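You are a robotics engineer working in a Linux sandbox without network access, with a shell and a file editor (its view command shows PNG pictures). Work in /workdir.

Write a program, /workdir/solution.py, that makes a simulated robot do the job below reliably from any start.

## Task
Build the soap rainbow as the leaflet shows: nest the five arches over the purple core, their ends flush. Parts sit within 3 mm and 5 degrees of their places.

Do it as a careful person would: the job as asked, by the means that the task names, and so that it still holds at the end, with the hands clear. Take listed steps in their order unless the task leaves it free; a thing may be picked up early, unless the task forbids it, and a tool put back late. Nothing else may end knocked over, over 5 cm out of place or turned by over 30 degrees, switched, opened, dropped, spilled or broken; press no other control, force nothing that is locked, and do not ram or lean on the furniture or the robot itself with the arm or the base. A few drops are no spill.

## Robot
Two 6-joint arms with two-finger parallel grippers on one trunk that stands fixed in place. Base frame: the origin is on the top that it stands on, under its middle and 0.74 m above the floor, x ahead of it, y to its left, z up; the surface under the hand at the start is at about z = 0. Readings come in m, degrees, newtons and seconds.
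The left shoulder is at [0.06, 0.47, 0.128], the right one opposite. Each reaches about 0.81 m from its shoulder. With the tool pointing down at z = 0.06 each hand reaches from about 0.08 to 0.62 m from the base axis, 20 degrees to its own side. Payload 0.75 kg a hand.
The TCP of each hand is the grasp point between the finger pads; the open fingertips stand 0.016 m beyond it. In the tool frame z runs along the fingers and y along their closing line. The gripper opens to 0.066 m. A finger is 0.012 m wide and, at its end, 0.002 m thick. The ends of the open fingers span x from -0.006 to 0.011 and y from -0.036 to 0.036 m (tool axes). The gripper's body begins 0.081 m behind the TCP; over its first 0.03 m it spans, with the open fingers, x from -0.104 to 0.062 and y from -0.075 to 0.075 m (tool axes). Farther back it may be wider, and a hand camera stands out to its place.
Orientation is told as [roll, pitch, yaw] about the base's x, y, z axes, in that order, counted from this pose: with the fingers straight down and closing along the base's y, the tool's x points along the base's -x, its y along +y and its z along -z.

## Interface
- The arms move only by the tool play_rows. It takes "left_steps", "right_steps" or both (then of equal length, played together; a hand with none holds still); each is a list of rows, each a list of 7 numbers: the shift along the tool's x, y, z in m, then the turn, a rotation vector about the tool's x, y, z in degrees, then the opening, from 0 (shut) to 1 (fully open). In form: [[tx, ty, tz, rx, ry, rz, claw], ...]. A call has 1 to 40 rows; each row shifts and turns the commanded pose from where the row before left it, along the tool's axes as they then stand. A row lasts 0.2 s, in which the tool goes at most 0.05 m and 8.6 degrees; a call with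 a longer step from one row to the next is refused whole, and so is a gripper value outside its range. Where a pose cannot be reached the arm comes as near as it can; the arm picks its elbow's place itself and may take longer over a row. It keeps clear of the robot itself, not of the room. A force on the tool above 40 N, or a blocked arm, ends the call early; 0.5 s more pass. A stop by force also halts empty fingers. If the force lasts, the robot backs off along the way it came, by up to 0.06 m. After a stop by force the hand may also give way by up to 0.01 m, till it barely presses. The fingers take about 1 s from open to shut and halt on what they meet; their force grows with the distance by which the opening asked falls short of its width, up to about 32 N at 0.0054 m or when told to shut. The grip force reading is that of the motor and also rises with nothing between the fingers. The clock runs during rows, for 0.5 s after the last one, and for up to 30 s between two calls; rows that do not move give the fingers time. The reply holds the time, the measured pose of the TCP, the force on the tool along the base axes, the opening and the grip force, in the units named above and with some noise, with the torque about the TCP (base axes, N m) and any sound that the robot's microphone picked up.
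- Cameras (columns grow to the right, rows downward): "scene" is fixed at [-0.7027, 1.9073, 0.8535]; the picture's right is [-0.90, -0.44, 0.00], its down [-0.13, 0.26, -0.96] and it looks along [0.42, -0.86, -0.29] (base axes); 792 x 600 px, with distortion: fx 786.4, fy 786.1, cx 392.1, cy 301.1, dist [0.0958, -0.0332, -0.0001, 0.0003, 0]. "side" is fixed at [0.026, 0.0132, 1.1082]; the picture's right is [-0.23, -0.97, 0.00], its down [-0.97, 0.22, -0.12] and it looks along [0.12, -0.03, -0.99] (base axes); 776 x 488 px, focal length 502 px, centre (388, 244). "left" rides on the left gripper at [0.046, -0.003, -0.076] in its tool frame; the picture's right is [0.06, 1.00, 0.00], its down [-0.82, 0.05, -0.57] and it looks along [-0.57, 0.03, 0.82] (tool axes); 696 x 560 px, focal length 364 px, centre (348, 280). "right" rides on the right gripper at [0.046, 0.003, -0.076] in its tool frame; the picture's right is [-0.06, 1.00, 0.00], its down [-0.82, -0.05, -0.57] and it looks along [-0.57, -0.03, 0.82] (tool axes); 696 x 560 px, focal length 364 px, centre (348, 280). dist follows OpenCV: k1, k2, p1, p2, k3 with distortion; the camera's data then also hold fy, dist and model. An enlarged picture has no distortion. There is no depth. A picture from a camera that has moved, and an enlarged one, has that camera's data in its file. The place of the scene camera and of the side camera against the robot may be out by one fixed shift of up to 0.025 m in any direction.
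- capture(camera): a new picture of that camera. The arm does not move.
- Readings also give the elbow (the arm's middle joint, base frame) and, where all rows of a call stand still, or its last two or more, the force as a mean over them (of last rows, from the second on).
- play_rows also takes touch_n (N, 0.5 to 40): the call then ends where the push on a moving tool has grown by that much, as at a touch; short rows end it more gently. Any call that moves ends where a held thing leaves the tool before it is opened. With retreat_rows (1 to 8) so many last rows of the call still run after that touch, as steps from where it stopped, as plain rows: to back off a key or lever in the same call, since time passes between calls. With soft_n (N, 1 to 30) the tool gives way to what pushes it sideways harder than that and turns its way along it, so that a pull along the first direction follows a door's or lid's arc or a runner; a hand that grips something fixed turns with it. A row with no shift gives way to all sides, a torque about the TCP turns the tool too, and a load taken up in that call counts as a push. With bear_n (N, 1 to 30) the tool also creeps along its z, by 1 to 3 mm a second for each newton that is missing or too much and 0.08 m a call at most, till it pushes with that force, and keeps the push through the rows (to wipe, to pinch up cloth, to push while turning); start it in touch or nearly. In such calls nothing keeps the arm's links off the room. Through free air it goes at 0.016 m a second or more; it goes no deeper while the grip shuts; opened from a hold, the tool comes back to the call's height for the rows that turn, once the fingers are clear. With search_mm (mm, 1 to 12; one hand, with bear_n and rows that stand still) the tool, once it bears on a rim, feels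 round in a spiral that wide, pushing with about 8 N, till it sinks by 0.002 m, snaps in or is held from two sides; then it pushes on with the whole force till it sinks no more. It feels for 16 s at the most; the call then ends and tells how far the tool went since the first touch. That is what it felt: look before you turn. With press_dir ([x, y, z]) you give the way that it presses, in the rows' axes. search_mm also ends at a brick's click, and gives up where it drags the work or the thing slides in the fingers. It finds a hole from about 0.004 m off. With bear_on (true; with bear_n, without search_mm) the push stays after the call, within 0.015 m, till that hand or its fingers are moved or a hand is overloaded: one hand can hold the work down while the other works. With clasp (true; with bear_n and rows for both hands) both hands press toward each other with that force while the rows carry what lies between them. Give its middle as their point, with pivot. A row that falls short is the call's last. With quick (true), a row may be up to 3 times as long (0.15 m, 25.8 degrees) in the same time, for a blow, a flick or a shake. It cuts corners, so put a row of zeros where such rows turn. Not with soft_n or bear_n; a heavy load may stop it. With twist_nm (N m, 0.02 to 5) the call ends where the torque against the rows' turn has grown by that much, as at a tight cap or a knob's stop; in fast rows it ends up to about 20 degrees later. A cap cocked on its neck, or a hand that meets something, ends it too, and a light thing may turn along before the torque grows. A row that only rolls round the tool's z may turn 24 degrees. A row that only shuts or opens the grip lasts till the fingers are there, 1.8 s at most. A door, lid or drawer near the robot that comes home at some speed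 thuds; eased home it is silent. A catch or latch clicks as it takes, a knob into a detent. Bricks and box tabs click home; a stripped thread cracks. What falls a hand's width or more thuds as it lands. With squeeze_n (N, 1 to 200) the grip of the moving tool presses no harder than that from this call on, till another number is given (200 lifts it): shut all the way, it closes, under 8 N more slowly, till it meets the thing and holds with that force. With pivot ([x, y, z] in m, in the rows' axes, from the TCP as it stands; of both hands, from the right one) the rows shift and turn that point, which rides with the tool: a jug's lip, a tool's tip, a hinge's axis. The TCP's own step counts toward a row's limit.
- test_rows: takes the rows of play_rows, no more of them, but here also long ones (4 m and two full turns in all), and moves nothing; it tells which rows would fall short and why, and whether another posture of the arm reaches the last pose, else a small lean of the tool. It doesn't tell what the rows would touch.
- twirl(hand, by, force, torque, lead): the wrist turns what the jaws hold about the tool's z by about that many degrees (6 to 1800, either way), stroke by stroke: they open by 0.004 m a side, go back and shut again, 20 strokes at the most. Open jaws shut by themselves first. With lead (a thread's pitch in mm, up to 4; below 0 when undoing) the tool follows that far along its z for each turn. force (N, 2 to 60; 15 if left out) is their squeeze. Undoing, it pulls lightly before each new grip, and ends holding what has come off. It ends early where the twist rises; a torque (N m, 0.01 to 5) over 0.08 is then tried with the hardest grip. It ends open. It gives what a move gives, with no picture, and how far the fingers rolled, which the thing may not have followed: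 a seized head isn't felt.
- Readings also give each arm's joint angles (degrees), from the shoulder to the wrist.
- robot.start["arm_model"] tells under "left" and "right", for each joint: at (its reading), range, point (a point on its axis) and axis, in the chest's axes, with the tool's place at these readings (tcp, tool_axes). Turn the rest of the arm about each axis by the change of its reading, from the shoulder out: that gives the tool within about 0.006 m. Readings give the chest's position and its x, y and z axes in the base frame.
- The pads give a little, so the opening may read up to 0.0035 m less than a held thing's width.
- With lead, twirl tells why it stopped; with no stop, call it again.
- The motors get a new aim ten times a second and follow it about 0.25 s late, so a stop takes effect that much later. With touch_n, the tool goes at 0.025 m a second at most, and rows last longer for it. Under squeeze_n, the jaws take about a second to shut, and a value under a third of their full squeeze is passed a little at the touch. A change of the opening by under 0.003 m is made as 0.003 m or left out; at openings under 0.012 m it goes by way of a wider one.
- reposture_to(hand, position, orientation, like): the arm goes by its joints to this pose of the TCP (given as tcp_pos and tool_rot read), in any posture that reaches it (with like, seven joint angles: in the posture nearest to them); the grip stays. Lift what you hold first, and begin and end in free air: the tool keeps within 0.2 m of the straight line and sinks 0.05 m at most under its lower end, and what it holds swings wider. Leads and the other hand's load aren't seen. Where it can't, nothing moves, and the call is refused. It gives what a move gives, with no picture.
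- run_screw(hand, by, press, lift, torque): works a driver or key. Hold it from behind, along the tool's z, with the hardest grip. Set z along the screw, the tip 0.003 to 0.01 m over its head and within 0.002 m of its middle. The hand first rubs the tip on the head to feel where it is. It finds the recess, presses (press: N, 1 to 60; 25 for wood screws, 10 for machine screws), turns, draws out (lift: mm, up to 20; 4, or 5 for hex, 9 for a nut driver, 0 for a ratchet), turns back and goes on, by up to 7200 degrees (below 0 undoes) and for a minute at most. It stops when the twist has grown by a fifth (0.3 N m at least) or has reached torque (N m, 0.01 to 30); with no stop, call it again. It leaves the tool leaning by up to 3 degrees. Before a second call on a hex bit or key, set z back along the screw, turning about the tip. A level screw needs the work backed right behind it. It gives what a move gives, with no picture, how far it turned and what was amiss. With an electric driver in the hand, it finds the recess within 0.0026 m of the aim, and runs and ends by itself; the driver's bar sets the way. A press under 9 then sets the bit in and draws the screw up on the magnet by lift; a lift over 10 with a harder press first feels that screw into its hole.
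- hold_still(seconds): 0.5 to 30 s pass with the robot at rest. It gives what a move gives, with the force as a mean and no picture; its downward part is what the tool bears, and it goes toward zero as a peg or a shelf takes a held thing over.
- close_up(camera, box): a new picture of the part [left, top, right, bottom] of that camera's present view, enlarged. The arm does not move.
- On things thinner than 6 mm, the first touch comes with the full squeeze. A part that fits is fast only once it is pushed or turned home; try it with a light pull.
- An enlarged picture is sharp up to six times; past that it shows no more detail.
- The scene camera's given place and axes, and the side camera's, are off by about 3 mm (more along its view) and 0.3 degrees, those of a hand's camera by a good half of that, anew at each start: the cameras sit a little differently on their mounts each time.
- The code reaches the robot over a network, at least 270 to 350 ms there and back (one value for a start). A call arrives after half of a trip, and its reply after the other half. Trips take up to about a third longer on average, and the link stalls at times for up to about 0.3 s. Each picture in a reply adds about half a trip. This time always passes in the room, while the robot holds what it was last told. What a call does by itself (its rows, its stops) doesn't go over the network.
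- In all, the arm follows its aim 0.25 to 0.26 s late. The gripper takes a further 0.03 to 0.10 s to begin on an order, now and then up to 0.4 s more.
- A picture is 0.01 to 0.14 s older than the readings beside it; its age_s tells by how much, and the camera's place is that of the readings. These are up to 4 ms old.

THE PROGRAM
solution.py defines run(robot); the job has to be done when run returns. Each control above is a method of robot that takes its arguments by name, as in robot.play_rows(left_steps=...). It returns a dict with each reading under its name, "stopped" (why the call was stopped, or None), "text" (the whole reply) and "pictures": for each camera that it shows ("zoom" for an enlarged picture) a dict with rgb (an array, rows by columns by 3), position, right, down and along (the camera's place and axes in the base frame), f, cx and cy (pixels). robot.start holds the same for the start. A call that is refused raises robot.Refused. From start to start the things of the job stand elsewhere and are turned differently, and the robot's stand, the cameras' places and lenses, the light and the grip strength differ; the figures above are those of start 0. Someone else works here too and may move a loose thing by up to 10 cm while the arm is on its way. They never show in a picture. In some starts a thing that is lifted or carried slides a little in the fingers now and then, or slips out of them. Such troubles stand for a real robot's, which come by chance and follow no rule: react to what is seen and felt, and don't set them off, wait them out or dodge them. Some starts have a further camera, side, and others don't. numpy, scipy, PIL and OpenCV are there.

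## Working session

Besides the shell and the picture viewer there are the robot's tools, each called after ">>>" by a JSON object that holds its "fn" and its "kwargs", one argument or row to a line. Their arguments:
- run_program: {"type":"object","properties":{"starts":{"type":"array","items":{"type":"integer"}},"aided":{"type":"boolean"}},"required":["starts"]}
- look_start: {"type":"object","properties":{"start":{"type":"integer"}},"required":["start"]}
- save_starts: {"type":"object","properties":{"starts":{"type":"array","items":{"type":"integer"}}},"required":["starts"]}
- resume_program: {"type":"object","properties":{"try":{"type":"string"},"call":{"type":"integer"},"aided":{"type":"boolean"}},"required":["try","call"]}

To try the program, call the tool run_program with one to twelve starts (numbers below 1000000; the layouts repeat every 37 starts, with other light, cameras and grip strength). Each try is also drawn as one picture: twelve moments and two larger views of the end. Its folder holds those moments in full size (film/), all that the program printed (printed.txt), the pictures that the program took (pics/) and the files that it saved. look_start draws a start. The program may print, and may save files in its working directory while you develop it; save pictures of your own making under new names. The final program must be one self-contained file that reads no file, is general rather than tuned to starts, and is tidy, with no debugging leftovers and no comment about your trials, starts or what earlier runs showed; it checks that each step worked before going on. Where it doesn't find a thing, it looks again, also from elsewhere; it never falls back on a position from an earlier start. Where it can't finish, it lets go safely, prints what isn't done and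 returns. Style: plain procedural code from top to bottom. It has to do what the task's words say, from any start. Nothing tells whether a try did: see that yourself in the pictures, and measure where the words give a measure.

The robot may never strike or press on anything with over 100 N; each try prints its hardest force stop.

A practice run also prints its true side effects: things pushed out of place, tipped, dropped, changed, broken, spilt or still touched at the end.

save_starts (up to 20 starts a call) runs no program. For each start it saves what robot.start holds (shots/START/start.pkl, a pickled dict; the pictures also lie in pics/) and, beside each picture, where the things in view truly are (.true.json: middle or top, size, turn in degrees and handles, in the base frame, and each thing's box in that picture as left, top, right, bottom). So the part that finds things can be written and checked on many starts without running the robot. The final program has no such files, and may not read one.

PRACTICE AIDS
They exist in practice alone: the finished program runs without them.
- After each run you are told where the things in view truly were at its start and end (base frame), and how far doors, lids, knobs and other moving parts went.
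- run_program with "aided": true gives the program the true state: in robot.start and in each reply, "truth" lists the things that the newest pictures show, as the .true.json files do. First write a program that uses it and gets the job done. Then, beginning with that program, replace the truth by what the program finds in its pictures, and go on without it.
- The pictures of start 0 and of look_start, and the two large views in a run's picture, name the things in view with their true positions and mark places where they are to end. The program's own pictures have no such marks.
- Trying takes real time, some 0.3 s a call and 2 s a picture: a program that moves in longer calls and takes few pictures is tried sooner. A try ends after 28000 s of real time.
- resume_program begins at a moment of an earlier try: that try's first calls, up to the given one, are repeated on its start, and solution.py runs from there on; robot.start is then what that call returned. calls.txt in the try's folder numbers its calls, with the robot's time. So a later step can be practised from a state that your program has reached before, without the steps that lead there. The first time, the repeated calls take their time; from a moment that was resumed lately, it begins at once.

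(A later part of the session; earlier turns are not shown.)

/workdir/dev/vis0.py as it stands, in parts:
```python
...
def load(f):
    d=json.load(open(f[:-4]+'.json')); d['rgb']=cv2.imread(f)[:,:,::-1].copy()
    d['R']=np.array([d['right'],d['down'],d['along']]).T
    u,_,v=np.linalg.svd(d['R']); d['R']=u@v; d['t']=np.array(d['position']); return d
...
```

>>> {"fn": "run_program", "kwargs": {
  "starts": [1,4,7,13,14,17,20,24,26,28,31,33],
  "aided": true
}}

```text
start 1: the program ran to its end; ended at 27 s after 19 calls; force stops 0; side effects: none; picture: runs/010_start1/film.png
truly, at the start (base frame, m): blue soap arch middle [0.162, -0.231, 0.013], turned -173.0 degrees; green soap arch middle [0.328, -0.105, 0.017], turned -99.0 degrees; yellow soap arch middle [0.316, -0.242, 0.02], turned 106.0 degrees; orange soap arch middle [0.031, -0.148, 0.024], turned -12.0 degrees; red soap arch middle [0.336, 0.088, 0.027], turned -119.0 degrees; green letter block middle [0.315, 0.45, 0.021], turned -90.0 degrees; purple letter block middle [0.315, 0.42, 0.021], turned -90.0 degrees; stamp leaflet middle [0.529, 0.36, 0.133], turned -90.0 degrees; orange letter block middle [0.315, 0.39, 0.021], turned -90.0 degrees; blue letter block middle [0.315, 0.36, 0.021], turned -90.0 degrees; letter rack middle [0.315, 0.36, 0.006], turned -90.0 degrees; yellow letter block middle [0.315, 0.33, 0.021], turned -90.0 degrees; red letter block middle [0.315, 0.3, 0.021], turned -90.0 degrees; teal letter block middle [0.315, 0.27, 0.021], turned -90.0 degrees; soap stamp body middle [0.217, 0.36, 0.02], turned -90.0 degrees; clamp frame middle [0.29, 0.188, 0.004], turned 0.0 degrees
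truly, at the end (base frame, m): blue soap arch middle [0.162, -0.231, 0.013], turned -173.0 degrees; green soap arch middle [0.328, -0.105, 0.017], turned -99.0 degrees; yellow soap arch middle [0.316, -0.242, 0.02], turned 106.0 degrees; orange soap arch middle [0.031, -0.148, 0.024], turned -12.0 degrees; red soap arch middle [0.336, 0.088, 0.027], turned -119.0 degrees; rainbow mould middle [0.24, -0.1, 0.02], turned -90.0 degrees; purple letter block middle [0.315, 0.42, 0.021], turned -90.0 degrees; green letter block middle [0.315, 0.45, 0.021], turned -90.0 degrees; orange letter block middle [0.315, 0.39, 0.021], turned -90.0 degrees; blue letter block middle [0.315, 0.36, 0.021], turned -90.0 degrees; yellow letter block middle [0.315, 0.33, 0.021], turned -90.0 degrees; soap stamp body middle [0.217, 0.36, 0.02], turned -90.0 degrees; letter rack middle [0.315, 0.36, 0.006], turned -90.0 degrees; red letter block middle [0.315, 0.3, 0.021], turned -90.0 degrees; teal letter block middle [0.315, 0.27, 0.021], turned -90.0 degrees; stamp leaflet middle [0.529, 0.36, 0.133], turned -90.0 degrees

start 4: the program ran to its end; ended at 20 s after 19 calls; force stops 0; side effects: none; picture: runs/010_start4/film.png
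truly, at the start (base frame, m): blue soap arch middle [0.357, -0.22, 0.013], turned -175.0 degrees; green soap arch middle [0.184, 0.059, 0.017], turned -118.0 degrees; yellow soap arch middle [0.088, -0.133, 0.02], turned -94.0 degrees; orange soap arch middle [0.283, -0.328, 0.024], turned -79.0 degrees; red soap arch middle [0.291, 0.088, 0.027], turned 176.0 degrees; rainbow mould middle [0.24, -0.1, 0.02], turned -90.0 degrees; clamp frame middle [0.29, 0.188, 0.004], turned 0.0 degrees; rainbow leaflet middle [0.561, -0.097, 0.133], turned -87.0 degrees; teal letter block middle [0.315, 0.27, 0.021], turned -90.0 degrees; red letter block middle [0.315, 0.3, 0.021], turned -90.0 degrees; yellow letter block middle [0.315, 0.33, 0.021], turned -90.0 degrees; blue letter block middle [0.315, 0.36, 0.021], turned -90.0 degrees; letter rack middle [0.315, 0.36, 0.006], turned -90.0 degrees; soap stamp body middle [0.217, 0.36, 0.02], turned -90.0 degrees; orange letter block middle [0.315, 0.39, 0.021], turned -90.0 degrees
truly, at the end (base frame, m): blue soap arch middle [0.357, -0.22, 0.013], turned -175.0 degrees; green soap arch middle [0.184, 0.059, 0.017], turned -118.0 degrees; yellow soap arch middle [0.088, -0.133, 0.02], turned -94.0 degrees; orange soap arch middle [0.283, -0.328, 0.024], turned -79.0 degrees; red soap arch middle [0.291, 0.088, 0.027], turned 176.0 degrees; rainbow mould middle [0.24, -0.1, 0.02], turned -90.0 degrees; clamp frame middle [0.29, 0.188, 0.004], turned 0.0 degrees; rainbow leaflet middle [0.561, -0.097, 0.133], turned -87.0 degrees; teal letter block middle [0.315, 0.27, 0.021], turned -90.0 degrees; red letter block middle [0.315, 0.3, 0.021], turned -90.0 degrees; yellow letter block middle [0.315, 0.33, 0.021],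 turned -90.0 degrees; blue letter block middle [0.315, 0.36, 0.021], turned -90.0 degrees; letter rack middle [0.315, 0.36, 0.006], turned -90.0 degrees; soap stamp body middle [0.217, 0.36, 0.02], turned -90.0 degrees; orange letter block middle [0.315, 0.39, 0.021], turned -90.0 degrees
move cut short: out of reach
move cut short: out of reach
move cut short: out of reach
move cut short: out of reach
move cut short: out of reach
move cut short: out of reach

start 7: the program ran to its end; ended at 23 s after 19 calls; force stops 2, the hardest at 43 N; side effects: none; picture: runs/010_start7/film.png
truly, at the start (base frame, m): blue soap arch middle [0.097, -0.003, 0.013], turned 117.0 degrees; green soap arch middle [0.105, 0.12, 0.017], turned -146.0 degrees; yellow soap arch middle [0.359, -0.101, 0.02], turned 77.0 degrees; orange soap arch middle [0.357, -0.316, 0.024], turned -117.0 degrees; red soap arch middle [0.12, -0.113, 0.027], turned 47.0 degrees; rainbow mould middle [0.24, -0.1, 0.02], turned -90.0 degrees; clamp frame middle [0.29, 0.188, 0.004], turned 0.0 degrees; rainbow leaflet middle [0.569, -0.161, 0.133], turned -101.0 degrees; teal letter block middle [0.315, 0.27, 0.021], turned -90.0 degrees; red letter block middle [0.315, 0.3, 0.021], turned -90.0 degrees; yellow letter block middle [0.315, 0.33, 0.021], turned -90.0 degrees; blue letter block middle [0.315, 0.36, 0.021], turned -90.0 degrees; letter rack middle [0.315, 0.36, 0.006], turned -90.0 degrees; soap stamp body middle [0.217, 0.36, 0.02], turned -90.0 degrees; orange letter block middle [0.315, 0.39, 0.021], turned -90.0 degrees; stamp leaflet middle [0.529, 0.36, 0.133], turned -90.0 degrees
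truly, at the end (base frame, m): blue soap arch middle [0.097, -0.003, 0.013], turned 117.0 degrees; green soap arch middle [0.105, 0.12, 0.017], turned -146.0 degrees; yellow soap arch middle [0.359, -0.101, 0.02], turned 77.0 degrees; orange soap arch middle [0.357, -0.316, 0.024], turned -117.0 degrees; red soap arch middle [0.12, -0.113, 0.027], turned 47.0 degrees; rainbow mould middle [0.24, -0.1, 0.02], turned -90.0 degrees; clamp frame middle [0.29, 0.188, 0.004], turned 0.0 degrees; rainbow leaflet middle [0.569, -0.161, 0.133], turned -101.0 degrees; teal letter block middle [0.315, 0.27, 0.021], turned -90.0 degrees; red letter block middle [0.315, 0.3, 0.021], turned -90.0 degrees; yellow letter block middle [0.315, 0.33, 0.021], turned -90.0 degrees; blue letter block middle [0.315, 0.36, 0.021], turned -90.0 degrees; letter rack middle [0.315, 0.36, 0.006], turned -90.0 degrees; soap stamp body middle [0.217, 0.36, 0.02], turned -90.0 degrees; orange letter block middle [0.315, 0.39, 0.021], turned -90.0 degrees; stamp leaflet middle [0.529, 0.36, 0.133], turned -90.0 degrees
move cut short: out of reach
move cut short: out of reach
move cut short: out of reach
move cut short: stopped in row 7 (right hand): the force on the tool passed its limit at 42 N (the readings are from after the stop) (hand on the other arm); the commanded pose is now the measured one
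move cut short: stopped in row 6 (right hand): the force on the tool passed its limit at 43 N (the readings are from after the stop) (hand on the other arm); the commanded pose is now the measured one

start 13: the program ran to its end; ended at 20 s after 19 calls; force stops 0; side effects: none; picture: runs/010_start13/film.png
truly, at the start (base frame, m): blue soap arch middle [0.124, -0.081, 0.013], turned -73.0 degrees; green soap arch middle [0.109, -0.173, 0.017], turned -82.0 degrees; yellow soap arch middle [0.174, -0.249, 0.02], turned -161.0 degrees; orange soap arch middle [0.295, 0.071, 0.024], turned -130.0 degrees; red soap arch middle [0.398, -0.192, 0.027], turned -63.0 degrees; rainbow mould middle [0.24, -0.1, 0.02], turned -90.0 degrees; clamp frame middle [0.29, 0.188, 0.004], turned 0.0 degrees; rainbow leaflet middle [0.566, -0.14, 0.133], turned -94.0 degrees; teal letter block middle [0.315, 0.27, 0.021], turned -90.0 degrees; yellow letter block middle [0.315, 0.33, 0.021], turned -90.0 degrees; blue letter block middle [0.315, 0.36, 0.021], turned -90.0 degrees; letter rack middle [0.315, 0.36, 0.006], turned -90.0 degrees; soap stamp body middle [0.217, 0.36, 0.02], turned -90.0 degrees; orange letter block middle [0.315, 0.39, 0.021], turned -90.0 degrees
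truly, at the end (base frame, m): blue soap arch middle [0.124, -0.081, 0.013], turned -73.0 degrees; green soap arch middle [0.109, -0.173, 0.017], turned -82.0 degrees; yellow soap arch middle [0.174, -0.249, 0.02], turned -161.0 degrees; orange soap arch middle [0.295, 0.071, 0.024], turned -130.0 degrees; red soap arch middle [0.398, -0.192, 0.027], turned -63.0 degrees; rainbow mould middle [0.24, -0.1, 0.02], turned -90.0 degrees; clamp frame middle [0.29, 0.188, 0.004], turned 0.0 degrees; rainbow leaflet middle [0.566, -0.14, 0.133], turned -94.0 degrees; teal letter block middle [0.315, 0.27, 0.021], turned -90.0 degrees; red letter block middle [0.315, 0.3, 0.021], turned -90.0 degrees; yellow letter block middle [0.315, 0.33, 0.021], turned -90.0 degrees; blue letter block middle [0.315, 0.36, 0.021], turned -90.0 degrees; letter rack middle [0.315, 0.36, 0.006], turned -90.0 degrees; soap stamp body middle [0.217, 0.36, 0.02], turned -90.0 degrees; orange letter block middle [0.315, 0.39, 0.021], turned -90.0 degrees
move cut short: out of reach
move cut short: out of reach
move cut short: out of reach
move cut short: out of reach
move cut short: out of reach
move cut short: out of reach

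start 14: the program ran to its end; ended at 26 s after 19 calls; force stops 0; side effects: none; picture: runs/010_start14/film.png
truly, at the start (base frame, m): blue soap arch middle [0.283, -0.254, 0.013], turned -167.0 degrees; green soap arch middle [0.27, 0.09, 0.017], turned 78.0 degrees; yellow soap arch middle [0.137, -0.185, 0.02], turned 123.0 degrees; orange soap arch middle [0.247, -0.374, 0.024], turned 89.0 degrees; red soap arch middle [0.357, -0.091, 0.027], turned 48.0 degrees; stamp leaflet middle [0.529, 0.36, 0.133], turned -90.0 degrees; green letter block middle [0.315, 0.45, 0.021], turned -90.0 degrees; purple letter block middle [0.315, 0.42, 0.021], turned -90.0 degrees; orange letter block middle [0.315, 0.39, 0.021], turned -90.0 degrees; blue letter block middle [0.315, 0.36, 0.021], turned -90.0 degrees; yellow letter block middle [0.315, 0.33, 0.021], turned -90.0 degrees; letter rack middle [0.315, 0.36, 0.006], turned -90.0 degrees; red letter block middle [0.315, 0.3, 0.021], turned -90.0 degrees; teal letter block middle [0.315, 0.27, 0.021], turned -90.0 degrees; soap stamp body middle [0.217, 0.36, 0.02], turned -90.0 degrees; rainbow leaflet middle [0.549, -0.17, 0.133], turned -87.0 degrees
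truly, at the end (base frame, m): blue soap arch middle [0.283, -0.254, 0.013], turned -167.0 degrees; green soap arch middle [0.27, 0.09, 0.017], turned 78.0 degrees; yellow soap arch middle [0.137, -0.185, 0.02], turned 123.0 degrees; orange soap arch middle [0.247, -0.374, 0.024], turned 89.0 degrees; red soap arch middle [0.357, -0.091, 0.027], turned 48.0 degrees; rainbow mould middle [0.24, -0.1, 0.02], turned -90.0 degrees; purple letter block middle [0.315, 0.42, 0.021], turned -90.0 degrees; green letter block middle [0.315, 0.45, 0.021], turned -90.0 degrees; orange letter block middle [0.315, 0.39, 0.021], turned -90.0 degrees; blue letter block middle [0.315, 0.36, 0.021], turned -90.0 degrees; yellow letter block middle [0.315, 0.33, 0.021], turned -90.0 degrees; letter rack middle [0.315, 0.36, 0.006], turned -90.0 degrees; soap stamp body middle [0.217, 0.36, 0.02], turned -90.0 degrees; red letter block middle [0.315, 0.3, 0.021], turned -90.0 degrees; teal letter block middle [0.315, 0.27, 0.021], turned -90.0 degrees; rainbow leaflet middle [0.549, -0.17, 0.133], turned -87.0 degrees

start 17: the program ran to its end; ended at 23 s after 19 calls; force stops 0; side effects: none; picture: runs/010_start17/film.png
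truly, at the start (base frame, m): blue soap arch middle [0.344, -0.057, 0.013], turned 114.0 degrees; green soap arch middle [0.106, -0.004, 0.017], turned 24.0 degrees; yellow soap arch middle [0.303, -0.235, 0.02], turned -98.0 degrees; orange soap arch middle [0.13, -0.211, 0.024], turned -111.0 degrees; red soap arch middle [0.308, 0.098, 0.027], turned 51.0 degrees; rainbow mould middle [0.24, -0.1, 0.02], turned -90.0 degrees; clamp frame middle [0.29, 0.188, 0.004], turned 0.0 degrees; rainbow leaflet middle [0.574, -0.121, 0.133], turned -99.0 degrees; teal letter block middle [0.315, 0.27, 0.021], turned -90.0 degrees; red letter block middle [0.315, 0.3, 0.021], turned -90.0 degrees; yellow letter block middle [0.315, 0.33, 0.021], turned -90.0 degrees; letter rack middle [0.315, 0.36, 0.006], turned -90.0 degrees; soap stamp body middle [0.217, 0.36, 0.02], turned -90.0 degrees; stamp leaflet middle [0.529, 0.36, 0.133], turned -90.0 degrees
truly, at the end (base frame, m): blue soap arch middle [0.344, -0.057, 0.013], turned 114.0 degrees; green soap arch middle [0.106, -0.004, 0.017], turned 24.0 degrees; yellow soap arch middle [0.303, -0.235, 0.02], turned -98.0 degrees; orange soap arch middle [0.13, -0.211, 0.024], turned -111.0 degrees; red soap arch middle [0.308, 0.098, 0.027], turned 51.0 degrees; rainbow mould middle [0.24, -0.1, 0.02], turned -90.0 degrees; clamp frame middle [0.29, 0.188, 0.004], turned 0.0 degrees; rainbow leaflet middle [0.574, -0.121, 0.133], turned -99.0 degrees; teal letter block middle [0.315, 0.27, 0.021], turned -90.0 degrees; red letter block middle [0.315, 0.3, 0.021], turned -90.0 degrees; yellow letter block middle [0.315, 0.33, 0.021], turned -90.0 degrees; blue letter block middle [0.315, 0.36, 0.021], turned -90.0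 degrees; letter rack middle [0.315, 0.36, 0.006], turned -90.0 degrees; soap stamp body middle [0.217, 0.36, 0.02], turned -90.0 degrees; orange letter block middle [0.315, 0.39, 0.021], turned -90.0 degrees
move cut short: out of reach
move cut short: out of reach
move cut short: out of reach
move cut short: out of reach
move cut short: out of reach
move cut short: out of reach

start 20: the program ran to its end; ended at 25 s after 19 calls; force stops 0; side effects: none; picture: runs/010_start20/film.png
truly, at the start (base frame, m): blue soap arch middle [0.071, -0.086, 0.013], turned -89.0 degrees; green soap arch middle [0.119, -0.011, 0.017], turned 106.0 degrees; yellow soap arch middle [0.362, 0.019, 0.02], turned 37.0 degrees; orange soap arch middle [0.329, -0.32, 0.024], turned 162.0 degrees; red soap arch middle [0.237, 0.079, 0.027], turned -17.0 degrees; clamp frame middle [0.29, 0.188, 0.004], turned 0.0 degrees; teal letter block middle [0.315, 0.27, 0.021], turned -90.0 degrees; rainbow mould middle [0.24, -0.1, 0.02], turned -90.0 degrees; rainbow leaflet middle [0.54, -0.126, 0.133], turned -92.0 degrees; red letter block middle [0.315, 0.3, 0.021], turned -90.0 degrees; yellow letter block middle [0.315, 0.33, 0.021], turned -90.0 degrees; blue letter block middle [0.315, 0.36, 0.021], turned -90.0 degrees; letter rack middle [0.315, 0.36, 0.006], turned -90.0 degrees; stamp leaflet middle [0.529, 0.36, 0.133], turned -90.0 degrees; orange letter block middle [0.315, 0.39, 0.021], turned -90.0 degrees; soap stamp body middle [0.217, 0.36, 0.02], turned -90.0 degrees
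truly, at the end (base frame, m): blue soap arch middle [0.071, -0.086, 0.013], turned -89.0 degrees; green soap arch middle [0.119, -0.011, 0.017], turned 106.0 degrees; yellow soap arch middle [0.362, 0.019, 0.02], turned 37.0 degrees; orange soap arch middle [0.329, -0.32, 0.024], turned 162.0 degrees; red soap arch middle [0.237, 0.079, 0.027], turned -17.0 degrees; rainbow mould middle [0.24, -0.1, 0.02], turned -90.0 degrees; clamp frame middle [0.29, 0.188, 0.004], turned 0.0 degrees; rainbow leaflet middle [0.54, -0.126, 0.133], turned -92.0 degrees; teal letter block middle [0.315, 0.27, 0.021], turned -90.0 degrees; red letter block middle [0.315, 0.3, 0.021], turned -90.0 degrees; yellow letter block middle [0.315, 0.33, 0.021], turned -90.0 degrees; blue letter block middle [0.315, 0.36, 0.021], turned -90.0 degrees; stamp leaflet middle [0.529, 0.36, 0.133], turned -90.0 degrees; letter rack middle [0.315, 0.36, 0.006], turned -90.0 degrees; orange letter block middle [0.315, 0.39, 0.021], turned -90.0 degrees; soap stamp body middle [0.217, 0.36, 0.02], turned -90.0 degrees
move cut short: out of reach

start 24: the program ran to its end; ended at 28 s after 19 calls; force stops 0; side effects: none; picture: runs/010_start24/film.png
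truly, at the start (base frame, m): blue soap arch middle [0.224, 0.008, 0.013], turned 99.0 degrees; green soap arch middle [0.326, 0.0, 0.017], turned 122.0 degrees; yellow soap arch middle [0.364, -0.211, 0.02], turned 47.0 degrees; orange soap arch middle [0.205, -0.314, 0.024], turned 44.0 degrees; red soap arch middle [0.039, -0.204, 0.027], turned -139.0 degrees; green letter block middle [0.315, 0.4, 0.021], turned -90.0 degrees; purple letter block middle [0.315, 0.37, 0.021], turned -90.0 degrees; stamp leaflet middle [0.529, 0.31, 0.133], turned -90.0 degrees; orange letter block middle [0.315, 0.34, 0.021], turned -90.0 degrees; blue letter block middle [0.315, 0.31, 0.021], turned -90.0 degrees; letter rack middle [0.315, 0.31, 0.006], turned -90.0 degrees; yellow letter block middle [0.315, 0.28, 0.021], turned -90.0 degrees; red letter block middle [0.315, 0.25, 0.021], turned -90.0 degrees; soap stamp body middle [0.217, 0.31, 0.02], turned -90.0 degrees; teal letter block middle [0.315, 0.22, 0.021], turned -90.0 degrees; clamp frame middle [0.29, 0.138, 0.004], turned 0.0 degrees
truly, at the end (base frame, m): blue soap arch middle [0.224, 0.008, 0.013], turned 99.0 degrees; green soap arch middle [0.326, 0.0, 0.017], turned 122.0 degrees; yellow soap arch middle [0.364, -0.211, 0.02], turned 47.0 degrees; orange soap arch middle [0.205, -0.314, 0.024], turned 44.0 degrees; red soap arch middle [0.039, -0.204, 0.027], turned -139.0 degrees; rainbow mould middle [0.24, -0.15, 0.02], turned -90.0 degrees; green letter block middle [0.315, 0.4, 0.021], turned -90.0 degrees; purple letter block middle [0.315, 0.37, 0.021], turned -90.0 degrees; orange letter block middle [0.315, 0.34, 0.021], turned -90.0 degrees; blue letter block middle [0.315, 0.31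, 0.021], turned -90.0 degrees; soap stamp body middle [0.217, 0.31, 0.02], turned -90.0 degrees; yellow letter block middle [0.315, 0.28, 0.021], turned -90.0 degrees; letter rack middle [0.315, 0.31, 0.006], turned -90.0 degrees; red letter block middle [0.315, 0.25, 0.021], turned -90.0 degrees; rainbow leaflet middle [0.558, -0.172, 0.133], turned -91.0 degrees; stamp leaflet middle [0.529, 0.31, 0.133], turned -90.0 degrees

start 26: the program ran to its end; ended at 25 s after 19 calls; force stops 1, the hardest at 40 N; side effects: none; picture: runs/010_start26/film.png
truly, at the start (base frame, m): blue soap arch middle [0.027, -0.32, 0.013], turned -22.0 degrees; green soap arch middle [0.083, -0.076, 0.017], turned 118.0 degrees; yellow soap arch middle [0.196, -0.335, 0.02], turned 167.0 degrees; orange soap arch middle [0.272, -0.357, 0.024], turned 94.0 degrees; red soap arch middle [0.323, -0.189, 0.027], turned 113.0 degrees; clamp frame middle [0.24, 0.088, 0.004], turned 0.0 degrees; teal letter block middle [0.265, 0.17, 0.021], turned -90.0 degrees; red letter block middle [0.265, 0.2, 0.021], turned -90.0 degrees; rainbow leaflet middle [0.485, -0.229, 0.133], turned -88.0 degrees; rainbow mould middle [0.19, -0.2, 0.02], turned -90.0 degrees; yellow letter block middle [0.265, 0.23, 0.021], turned -90.0 degrees; blue letter block middle [0.265, 0.26, 0.021], turned -90.0 degrees; letter rack middle [0.265, 0.26, 0.006], turned -90.0 degrees; stamp leaflet middle [0.479, 0.26, 0.133], turned -90.0 degrees; orange letter block middle [0.265, 0.29, 0.021], turned -90.0 degrees; soap stamp body middle [0.167, 0.26, 0.02], turned -90.0 degrees
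truly, at the end (base frame, m): blue soap arch middle [0.027, -0.32, 0.013], turned -22.0 degrees; green soap arch middle [0.083, -0.076, 0.017], turned 118.0 degrees; yellow soap arch middle [0.196, -0.335, 0.02], turned 167.0 degrees; orange soap arch middle [0.272, -0.357, 0.024], turned 94.0 degrees; red soap arch middle [0.323, -0.189, 0.027], turned 113.0 degrees; rainbow mould middle [0.19, -0.2, 0.02], turned -90.0 degrees; clamp frame middle [0.24, 0.088, 0.004], turned 0.0 degrees; teal letter block middle [0.265, 0.17, 0.021], turned -90.0 degrees; red letter block middle [0.265, 0.2, 0.021], turned -90.0 degrees; yellow letter block middle [0.265, 0.23, 0.021], turned -90.0 degrees; rainbow leaflet middle [0.485, -0.229, 0.133], turned -88.0 degrees; blue letter block middle [0.265, 0.26, 0.021], turned -90.0 degrees; letter rack middle [0.265, 0.26, 0.006], turned -90.0 degrees; soap stamp body middle [0.167, 0.26, 0.02], turned -90.0 degrees; orange letter block middle [0.265, 0.29, 0.021], turned -90.0 degrees; stamp leaflet middle [0.479, 0.26, 0.133], turned -90.0 degrees
move cut short: out of reach
move cut short: out of reach
move cut short: out of reach
move cut short: out of reach
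move cut short: stopped in row 8 (right hand): the force on the tool passed its limit at 40 N (the readings are from after the stop) (hand on the other arm); the commanded pose is now the measured one

start 28: the program ran to its end; ended at 21 s after 19 calls; force stops 0; side effects: none; picture: runs/010_start28/film.png
truly, at the start (base frame, m): blue soap arch middle [0.142, -0.283, 0.013], turned 99.0 degrees; green soap arch middle [0.158, 0.096, 0.017], turned 120.0 degrees; yellow soap arch middle [0.354, 0.033, 0.02], turned 102.0 degrees; orange soap arch middle [0.293, -0.262, 0.024], turned 56.0 degrees; red soap arch middle [0.109, -0.015, 0.027], turned -77.0 degrees; rainbow mould middle [0.24, -0.1, 0.02], turned -90.0 degrees; clamp frame middle [0.29, 0.188, 0.004], turned 0.0 degrees; teal letter block middle [0.315, 0.27, 0.021], turned -90.0 degrees; rainbow leaflet middle [0.556, -0.181, 0.133], turned -87.0 degrees; red letter block middle [0.315, 0.3, 0.021], turned -90.0 degrees; blue letter block middle [0.315, 0.36, 0.021], turned -90.0 degrees; letter rack middle [0.315, 0.36, 0.006], turned -90.0 degrees; soap stamp body middle [0.217, 0.36, 0.02], turned -90.0 degrees; stamp leaflet middle [0.529, 0.36, 0.133], turned -90.0 degrees
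truly, at the end (base frame, m): blue soap arch middle [0.142, -0.283, 0.013], turned 99.0 degrees; green soap arch middle [0.158, 0.096, 0.017], turned 120.0 degrees; yellow soap arch middle [0.354, 0.033, 0.02], turned 102.0 degrees; orange soap arch middle [0.293, -0.262, 0.024], turned 56.0 degrees; red soap arch middle [0.109, -0.015, 0.027], turned -77.0 degrees; rainbow mould middle [0.24, -0.1, 0.02], turned -90.0 degrees; clamp frame middle [0.29, 0.188, 0.004], turned 0.0 degrees; rainbow leaflet middle [0.556, -0.181, 0.133], turned -87.0 degrees; teal letter block middle [0.315, 0.27, 0.021], turned -90.0 degrees; red letter block middle [0.315, 0.3, 0.021], turned -90.0 degrees; yellow letter block middle [0.315, 0.33, 0.021], turned -90.0 degrees; blue letter block middle [0.315, 0.36, 0.021], turned -90.0 degrees; letter rack middle [0.315, 0.36, 0.006], turned -90.0 degrees; soap stamp body middle [0.217, 0.36, 0.02], turned -90.0 degrees; stamp leaflet middle [0.529, 0.36, 0.133], turned -90.0 degrees
move cut short: out of reach
move cut short: out of reach
move cut short: out of reach
move cut short: out of reach
move cut short: out of reach
move cut short: stopped in row 3 (left hand): the arm was blocked; the commanded pose is now the measured one

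start 31: the program ran to its end; ended at 28 s after 19 calls; force stops 0; side effects: none; picture: runs/010_start31/film.png
truly, at the start (base frame, m): blue soap arch middle [0.386, 0.013, 0.013], turned -50.0 degrees; green soap arch middle [0.101, -0.02, 0.017], turned -34.0 degrees; yellow soap arch middle [0.296, -0.303, 0.02], turned 21.0 degrees; orange soap arch middle [0.087, -0.246, 0.024], turned 169.0 degrees; red soap arch middle [0.294, -0.001, 0.027], turned 81.0 degrees; green letter block middle [0.315, 0.4, 0.021], turned -90.0 degrees; purple letter block middle [0.315, 0.37, 0.021], turned -90.0 degrees; stamp leaflet middle [0.529, 0.31, 0.133], turned -90.0 degrees; orange letter block middle [0.315, 0.34, 0.021], turned -90.0 degrees; blue letter block middle [0.315, 0.31, 0.021], turned -90.0 degrees; letter rack middle [0.315, 0.31, 0.006], turned -90.0 degrees; yellow letter block middle [0.315, 0.28, 0.021], turned -90.0 degrees; red letter block middle [0.315, 0.25, 0.021], turned -90.0 degrees; soap stamp body middle [0.217, 0.31, 0.02], turned -90.0 degrees; teal letter block middle [0.315, 0.22, 0.021], turned -90.0 degrees; clamp frame middle [0.29, 0.138, 0.004], turned 0.0 degrees
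truly, at the end (base frame, m): blue soap arch middle [0.386, 0.013, 0.013], turned -50.0 degrees; green soap arch middle [0.101, -0.02, 0.017], turned -34.0 degrees; yellow soap arch middle [0.296, -0.303, 0.02], turned 21.0 degrees; orange soap arch middle [0.087, -0.246, 0.024], turned 169.0 degrees; red soap arch middle [0.294, -0.001, 0.027], turned 81.0 degrees; rainbow mould middle [0.24, -0.15, 0.02], turned -90.0 degrees; green letter block middle [0.315, 0.4, 0.021], turned -90.0 degrees; purple letter block middle [0.315, 0.37, 0.021], turned -90.0 degrees; orange letter block middle [0.315, 0.34, 0.021], turned -90.0 degrees; blue letter block middle [0.315, 0.31, 0.021], turned -90.0 degrees; yellow letter block middle [0.315, 0.28, 0.021], turned -90.0 degrees; soap stamp body middle [0.217, 0.31, 0.02], turned -90.0 degrees; letter rack middle [0.315, 0.31, 0.006], turned -90.0 degrees; rainbow leaflet middle [0.534, -0.171, 0.133], turned -91.0 degrees; red letter block middle [0.315, 0.25, 0.021], turned -90.0 degrees; teal letter block middle [0.315, 0.22, 0.021], turned -90.0 degrees

start 33: the program ran to its end; ended at 26 s after 19 calls; force stops 0; side effects: none; picture: runs/010_start33/film.png
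truly, at the start (base frame, m): blue soap arch middle [0.286, -0.288, 0.013], turned 15.0 degrees; green soap arch middle [0.165, 0.117, 0.017], turned -86.0 degrees; yellow soap arch middle [0.108, 0.033, 0.02], turned 65.0 degrees; orange soap arch middle [0.083, -0.094, 0.024], turned 140.0 degrees; red soap arch middle [0.353, -0.034, 0.027], turned -48.0 degrees; clamp frame middle [0.29, 0.188, 0.004], turned 0.0 degrees; rainbow mould middle [0.24, -0.1, 0.02], turned -90.0 degrees; teal letter block middle [0.315, 0.27, 0.021], turned -90.0 degrees; rainbow leaflet middle [0.536, -0.15, 0.133], turned -83.0 degrees; red letter block middle [0.315, 0.3, 0.021], turned -90.0 degrees; yellow letter block middle [0.315, 0.33, 0.021], turned -90.0 degrees; blue letter block middle [0.315, 0.36, 0.021], turned -90.0 degrees; letter rack middle [0.315, 0.36, 0.006], turned -90.0 degrees; stamp leaflet middle [0.529, 0.36, 0.133], turned -90.0 degrees; orange letter block middle [0.315, 0.39, 0.021], turned -90.0 degrees; soap stamp body middle [0.217, 0.36, 0.02], turned -90.0 degrees
truly, at the end (base frame, m): blue soap arch middle [0.286, -0.288, 0.013], turned 15.0 degrees; green soap arch middle [0.165, 0.117, 0.017], turned -86.0 degrees; yellow soap arch middle [0.108, 0.033, 0.02], turned 65.0 degrees; orange soap arch middle [0.083, -0.094, 0.024], turned 140.0 degrees; red soap arch middle [0.353, -0.034, 0.027], turned -48.0 degrees; rainbow mould middle [0.24, -0.1, 0.02], turned -90.0 degrees; clamp frame middle [0.29, 0.188, 0.004], turned 0.0 degrees; rainbow leaflet middle [0.536, -0.15, 0.133], turned -83.0 degrees; teal letter block middle [0.315, 0.27, 0.021], turned -90.0 degrees; red letter block middle [0.315, 0.3, 0.021], turned -90.0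 degrees; yellow letter block middle [0.315, 0.33, 0.021], turned -90.0 degrees; blue letter block middle [0.315, 0.36, 0.021], turned -90.0 degrees; stamp leaflet middle [0.529, 0.36, 0.133], turned -90.0 degrees; letter rack middle [0.315, 0.36, 0.006], turned -90.0 degrees; orange letter block middle [0.315, 0.39, 0.021], turned -90.0 degrees; soap stamp body middle [0.217, 0.36, 0.02], turned -90.0 degrees
move cut short: out of reach
```

```bash
cd /workdir; head -c 1500 runs/010_start7/calls.txt; echo; python3 - <<'EOF'
import pickle,numpy as np
for n in (1,4,7,13,14,17,20,24,26,28,31,33):
    s=pickle.load(open(f'shots/{n}/start.pkl','rb')); print(n,s['left_tcp_pos'],s['left_tool_rot'],s['left_joint angles'],'|',s['right_tcp_pos'],s['right_tool_rot'],s['right_joint angles'])
print(s['arm_model']['right']['range'])
EOF
```

```text
1 1.4 s play_rows
2 5.8 s play_rows
3 6.1 s capture
4 7.9 s play_rows
5 8.2 s capture
6 10.3 s play_rows
7 10.7 s capture
8 12.8 s play_rows
9 13.1 s capture
10 14.7 s play_rows
11 15.0 s capture
12 16.2 s play_rows
13 16.5 s capture
14 17.7 s play_rows
15 18.0 s capture
16 20.2 s play_rows
17 20.5 s capture
18 22.6 s play_rows
19 22.9 s capture

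1 [0.3947, 0.4699, 0.2018] [0.0, 1.1, -0.3] [0.0, -3.7, 0.0, 99.4, -0.1, 85.5, -0.3] | [0.3401, -0.467, 0.3169] [-0.1, 1.1, 0.0] [0.7, -12.0, 0.0, 86.0, -0.1, 107.1, 0.6]
4 [0.2873, -0.0088, 0.2133] [1.1, 0.6, -0.5] [64.6, 49.0, 0.0, 14.7, 0.1, 117.6, 64.1] | [0.3256, -0.4156, 0.3191] [-0.3, 1.0, 0.1] [11.7, -13.6, 0.0, 87.1, -0.1, 107.5, 11.5]
7 [0.2865, 0.0201, 0.2142] [1.2, 0.6, -0.6] [63.3, 33.9, 0.0, 42.5, 0.0, 104.9, 62.7] | [0.3518, -0.3172, 0.2549] [-0.4, 0.8, 0.2] [27.7, -4.9, 0.0, 90.6, 0.0, 95.3, 27.4]
13 [0.2878, -0.0054, 0.2139] [1.2, 0.6, -0.5] [64.4, 45.7, 0.0, 21.0, 0.0, 114.7, 63.9] | [0.3669, -0.3825, 0.2957] [-0.2, 0.9, 0.0] [15.9, -5.7, 0.0, 83.6, 0.0, 103.1, 15.9]
14 [0.3963, 0.4698, 0.2871] [0.1, 1.2, -0.3] [0.0, -2.6, 0.0, 81.8, -0.1, 102.1, -0.4] | [0.3053, -0.3934, 0.2949] [-0.3, 0.8, -0.5] [17.4, -17.4, 0.0, 95.4, 0.0, 103.0, 17.8]
17 [0.2872, 0.003, 0.2141] [1.2, 0.7, -0.5] [64.0, 40.5, 0.0, 30.8, 0.1, 110.1, 63.5] | [0.4383, -0.342, 0.2167] [-0.3, 1.0, 0.3] [18.7, 8.5, 0.0, 81.4, 0.0, 91.2, 18.4]
20 [0.3469, 0.0636, 0.2144] [1.1, 0.8, -0.4] [54.8, 31.9, 0.0, 46.0, 0.1, 103.5, 54.3] | [0.2904, -0.2027, 0.3] [-0.9, 0.8, 0.1] [49.3, 1.3, 0.0, 74.6, 0.0, 105.3, 49.1]
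24 [0.3949, 0.4688, 0.2022] [0.1, 1.1, 0.0] [0.3, -3.7, 0.0, 99.3, -0.1, 85.5, 0.3] | [0.3093, -0.4767, 0.3431] [0.1, 1.0, 0.0] [-1.5, -16.1, 0.0, 84.6, 0.0, 112.5, -1.5]
26 [0.2877, -0.0038, 0.2143] [1.2, 0.6, -0.5] [64.3, 44.4, 0.0, 23.3, 0.1, 113.5, 63.8] | [0.3531, -0.408, 0.2739] [-0.3, 0.9, 0.0] [12.0, -10.1, 0.0, 92.5, -0.1, 98.6, 11.9]
28 [0.2873, 0.0053, 0.2142] [1.2, 0.6, -0.5] [63.9, 39.4, 0.0, 32.7, 0.0, 109.2, 63.4] | [0.2869, -0.3053, 0.3074] [-0.7, 0.7, 0.2] [36.0, -12.5, 0.0, 88.4, -0.1, 105.2, 35.8]
31 [0.3944, 0.4701, 0.2018] [0.1, 1.2, -0.3] [0.0, -3.7, 0.0, 99.4, -0.1, 85.5, -0.4] | [0.3081, -0.4234, 0.3415] [-0.2, 0.9, -0.1] [10.7, -15.7, 0.0, 84.5, -0.1, 112.1, 10.7]
33 [0.3471, 0.0619, 0.2142] [1.1, 0.8, -0.5] [54.9, 32.2, 0.0, 45.5, 0.0, 103.7, 54.4] | [0.309, -0.2824, 0.3195] [-0.6, 0.9, 0.1] [37.0, -5.9, 0.0, 79.1, 0.1, 107.9, 36.8]
[[-175.0, 175.0], [-104.0, 70.0], [0.0, 0.0], [2.0, 178.0], [-175.0, 175.0], [-105.0, 126.0], [-175.0, 175.0]]
```

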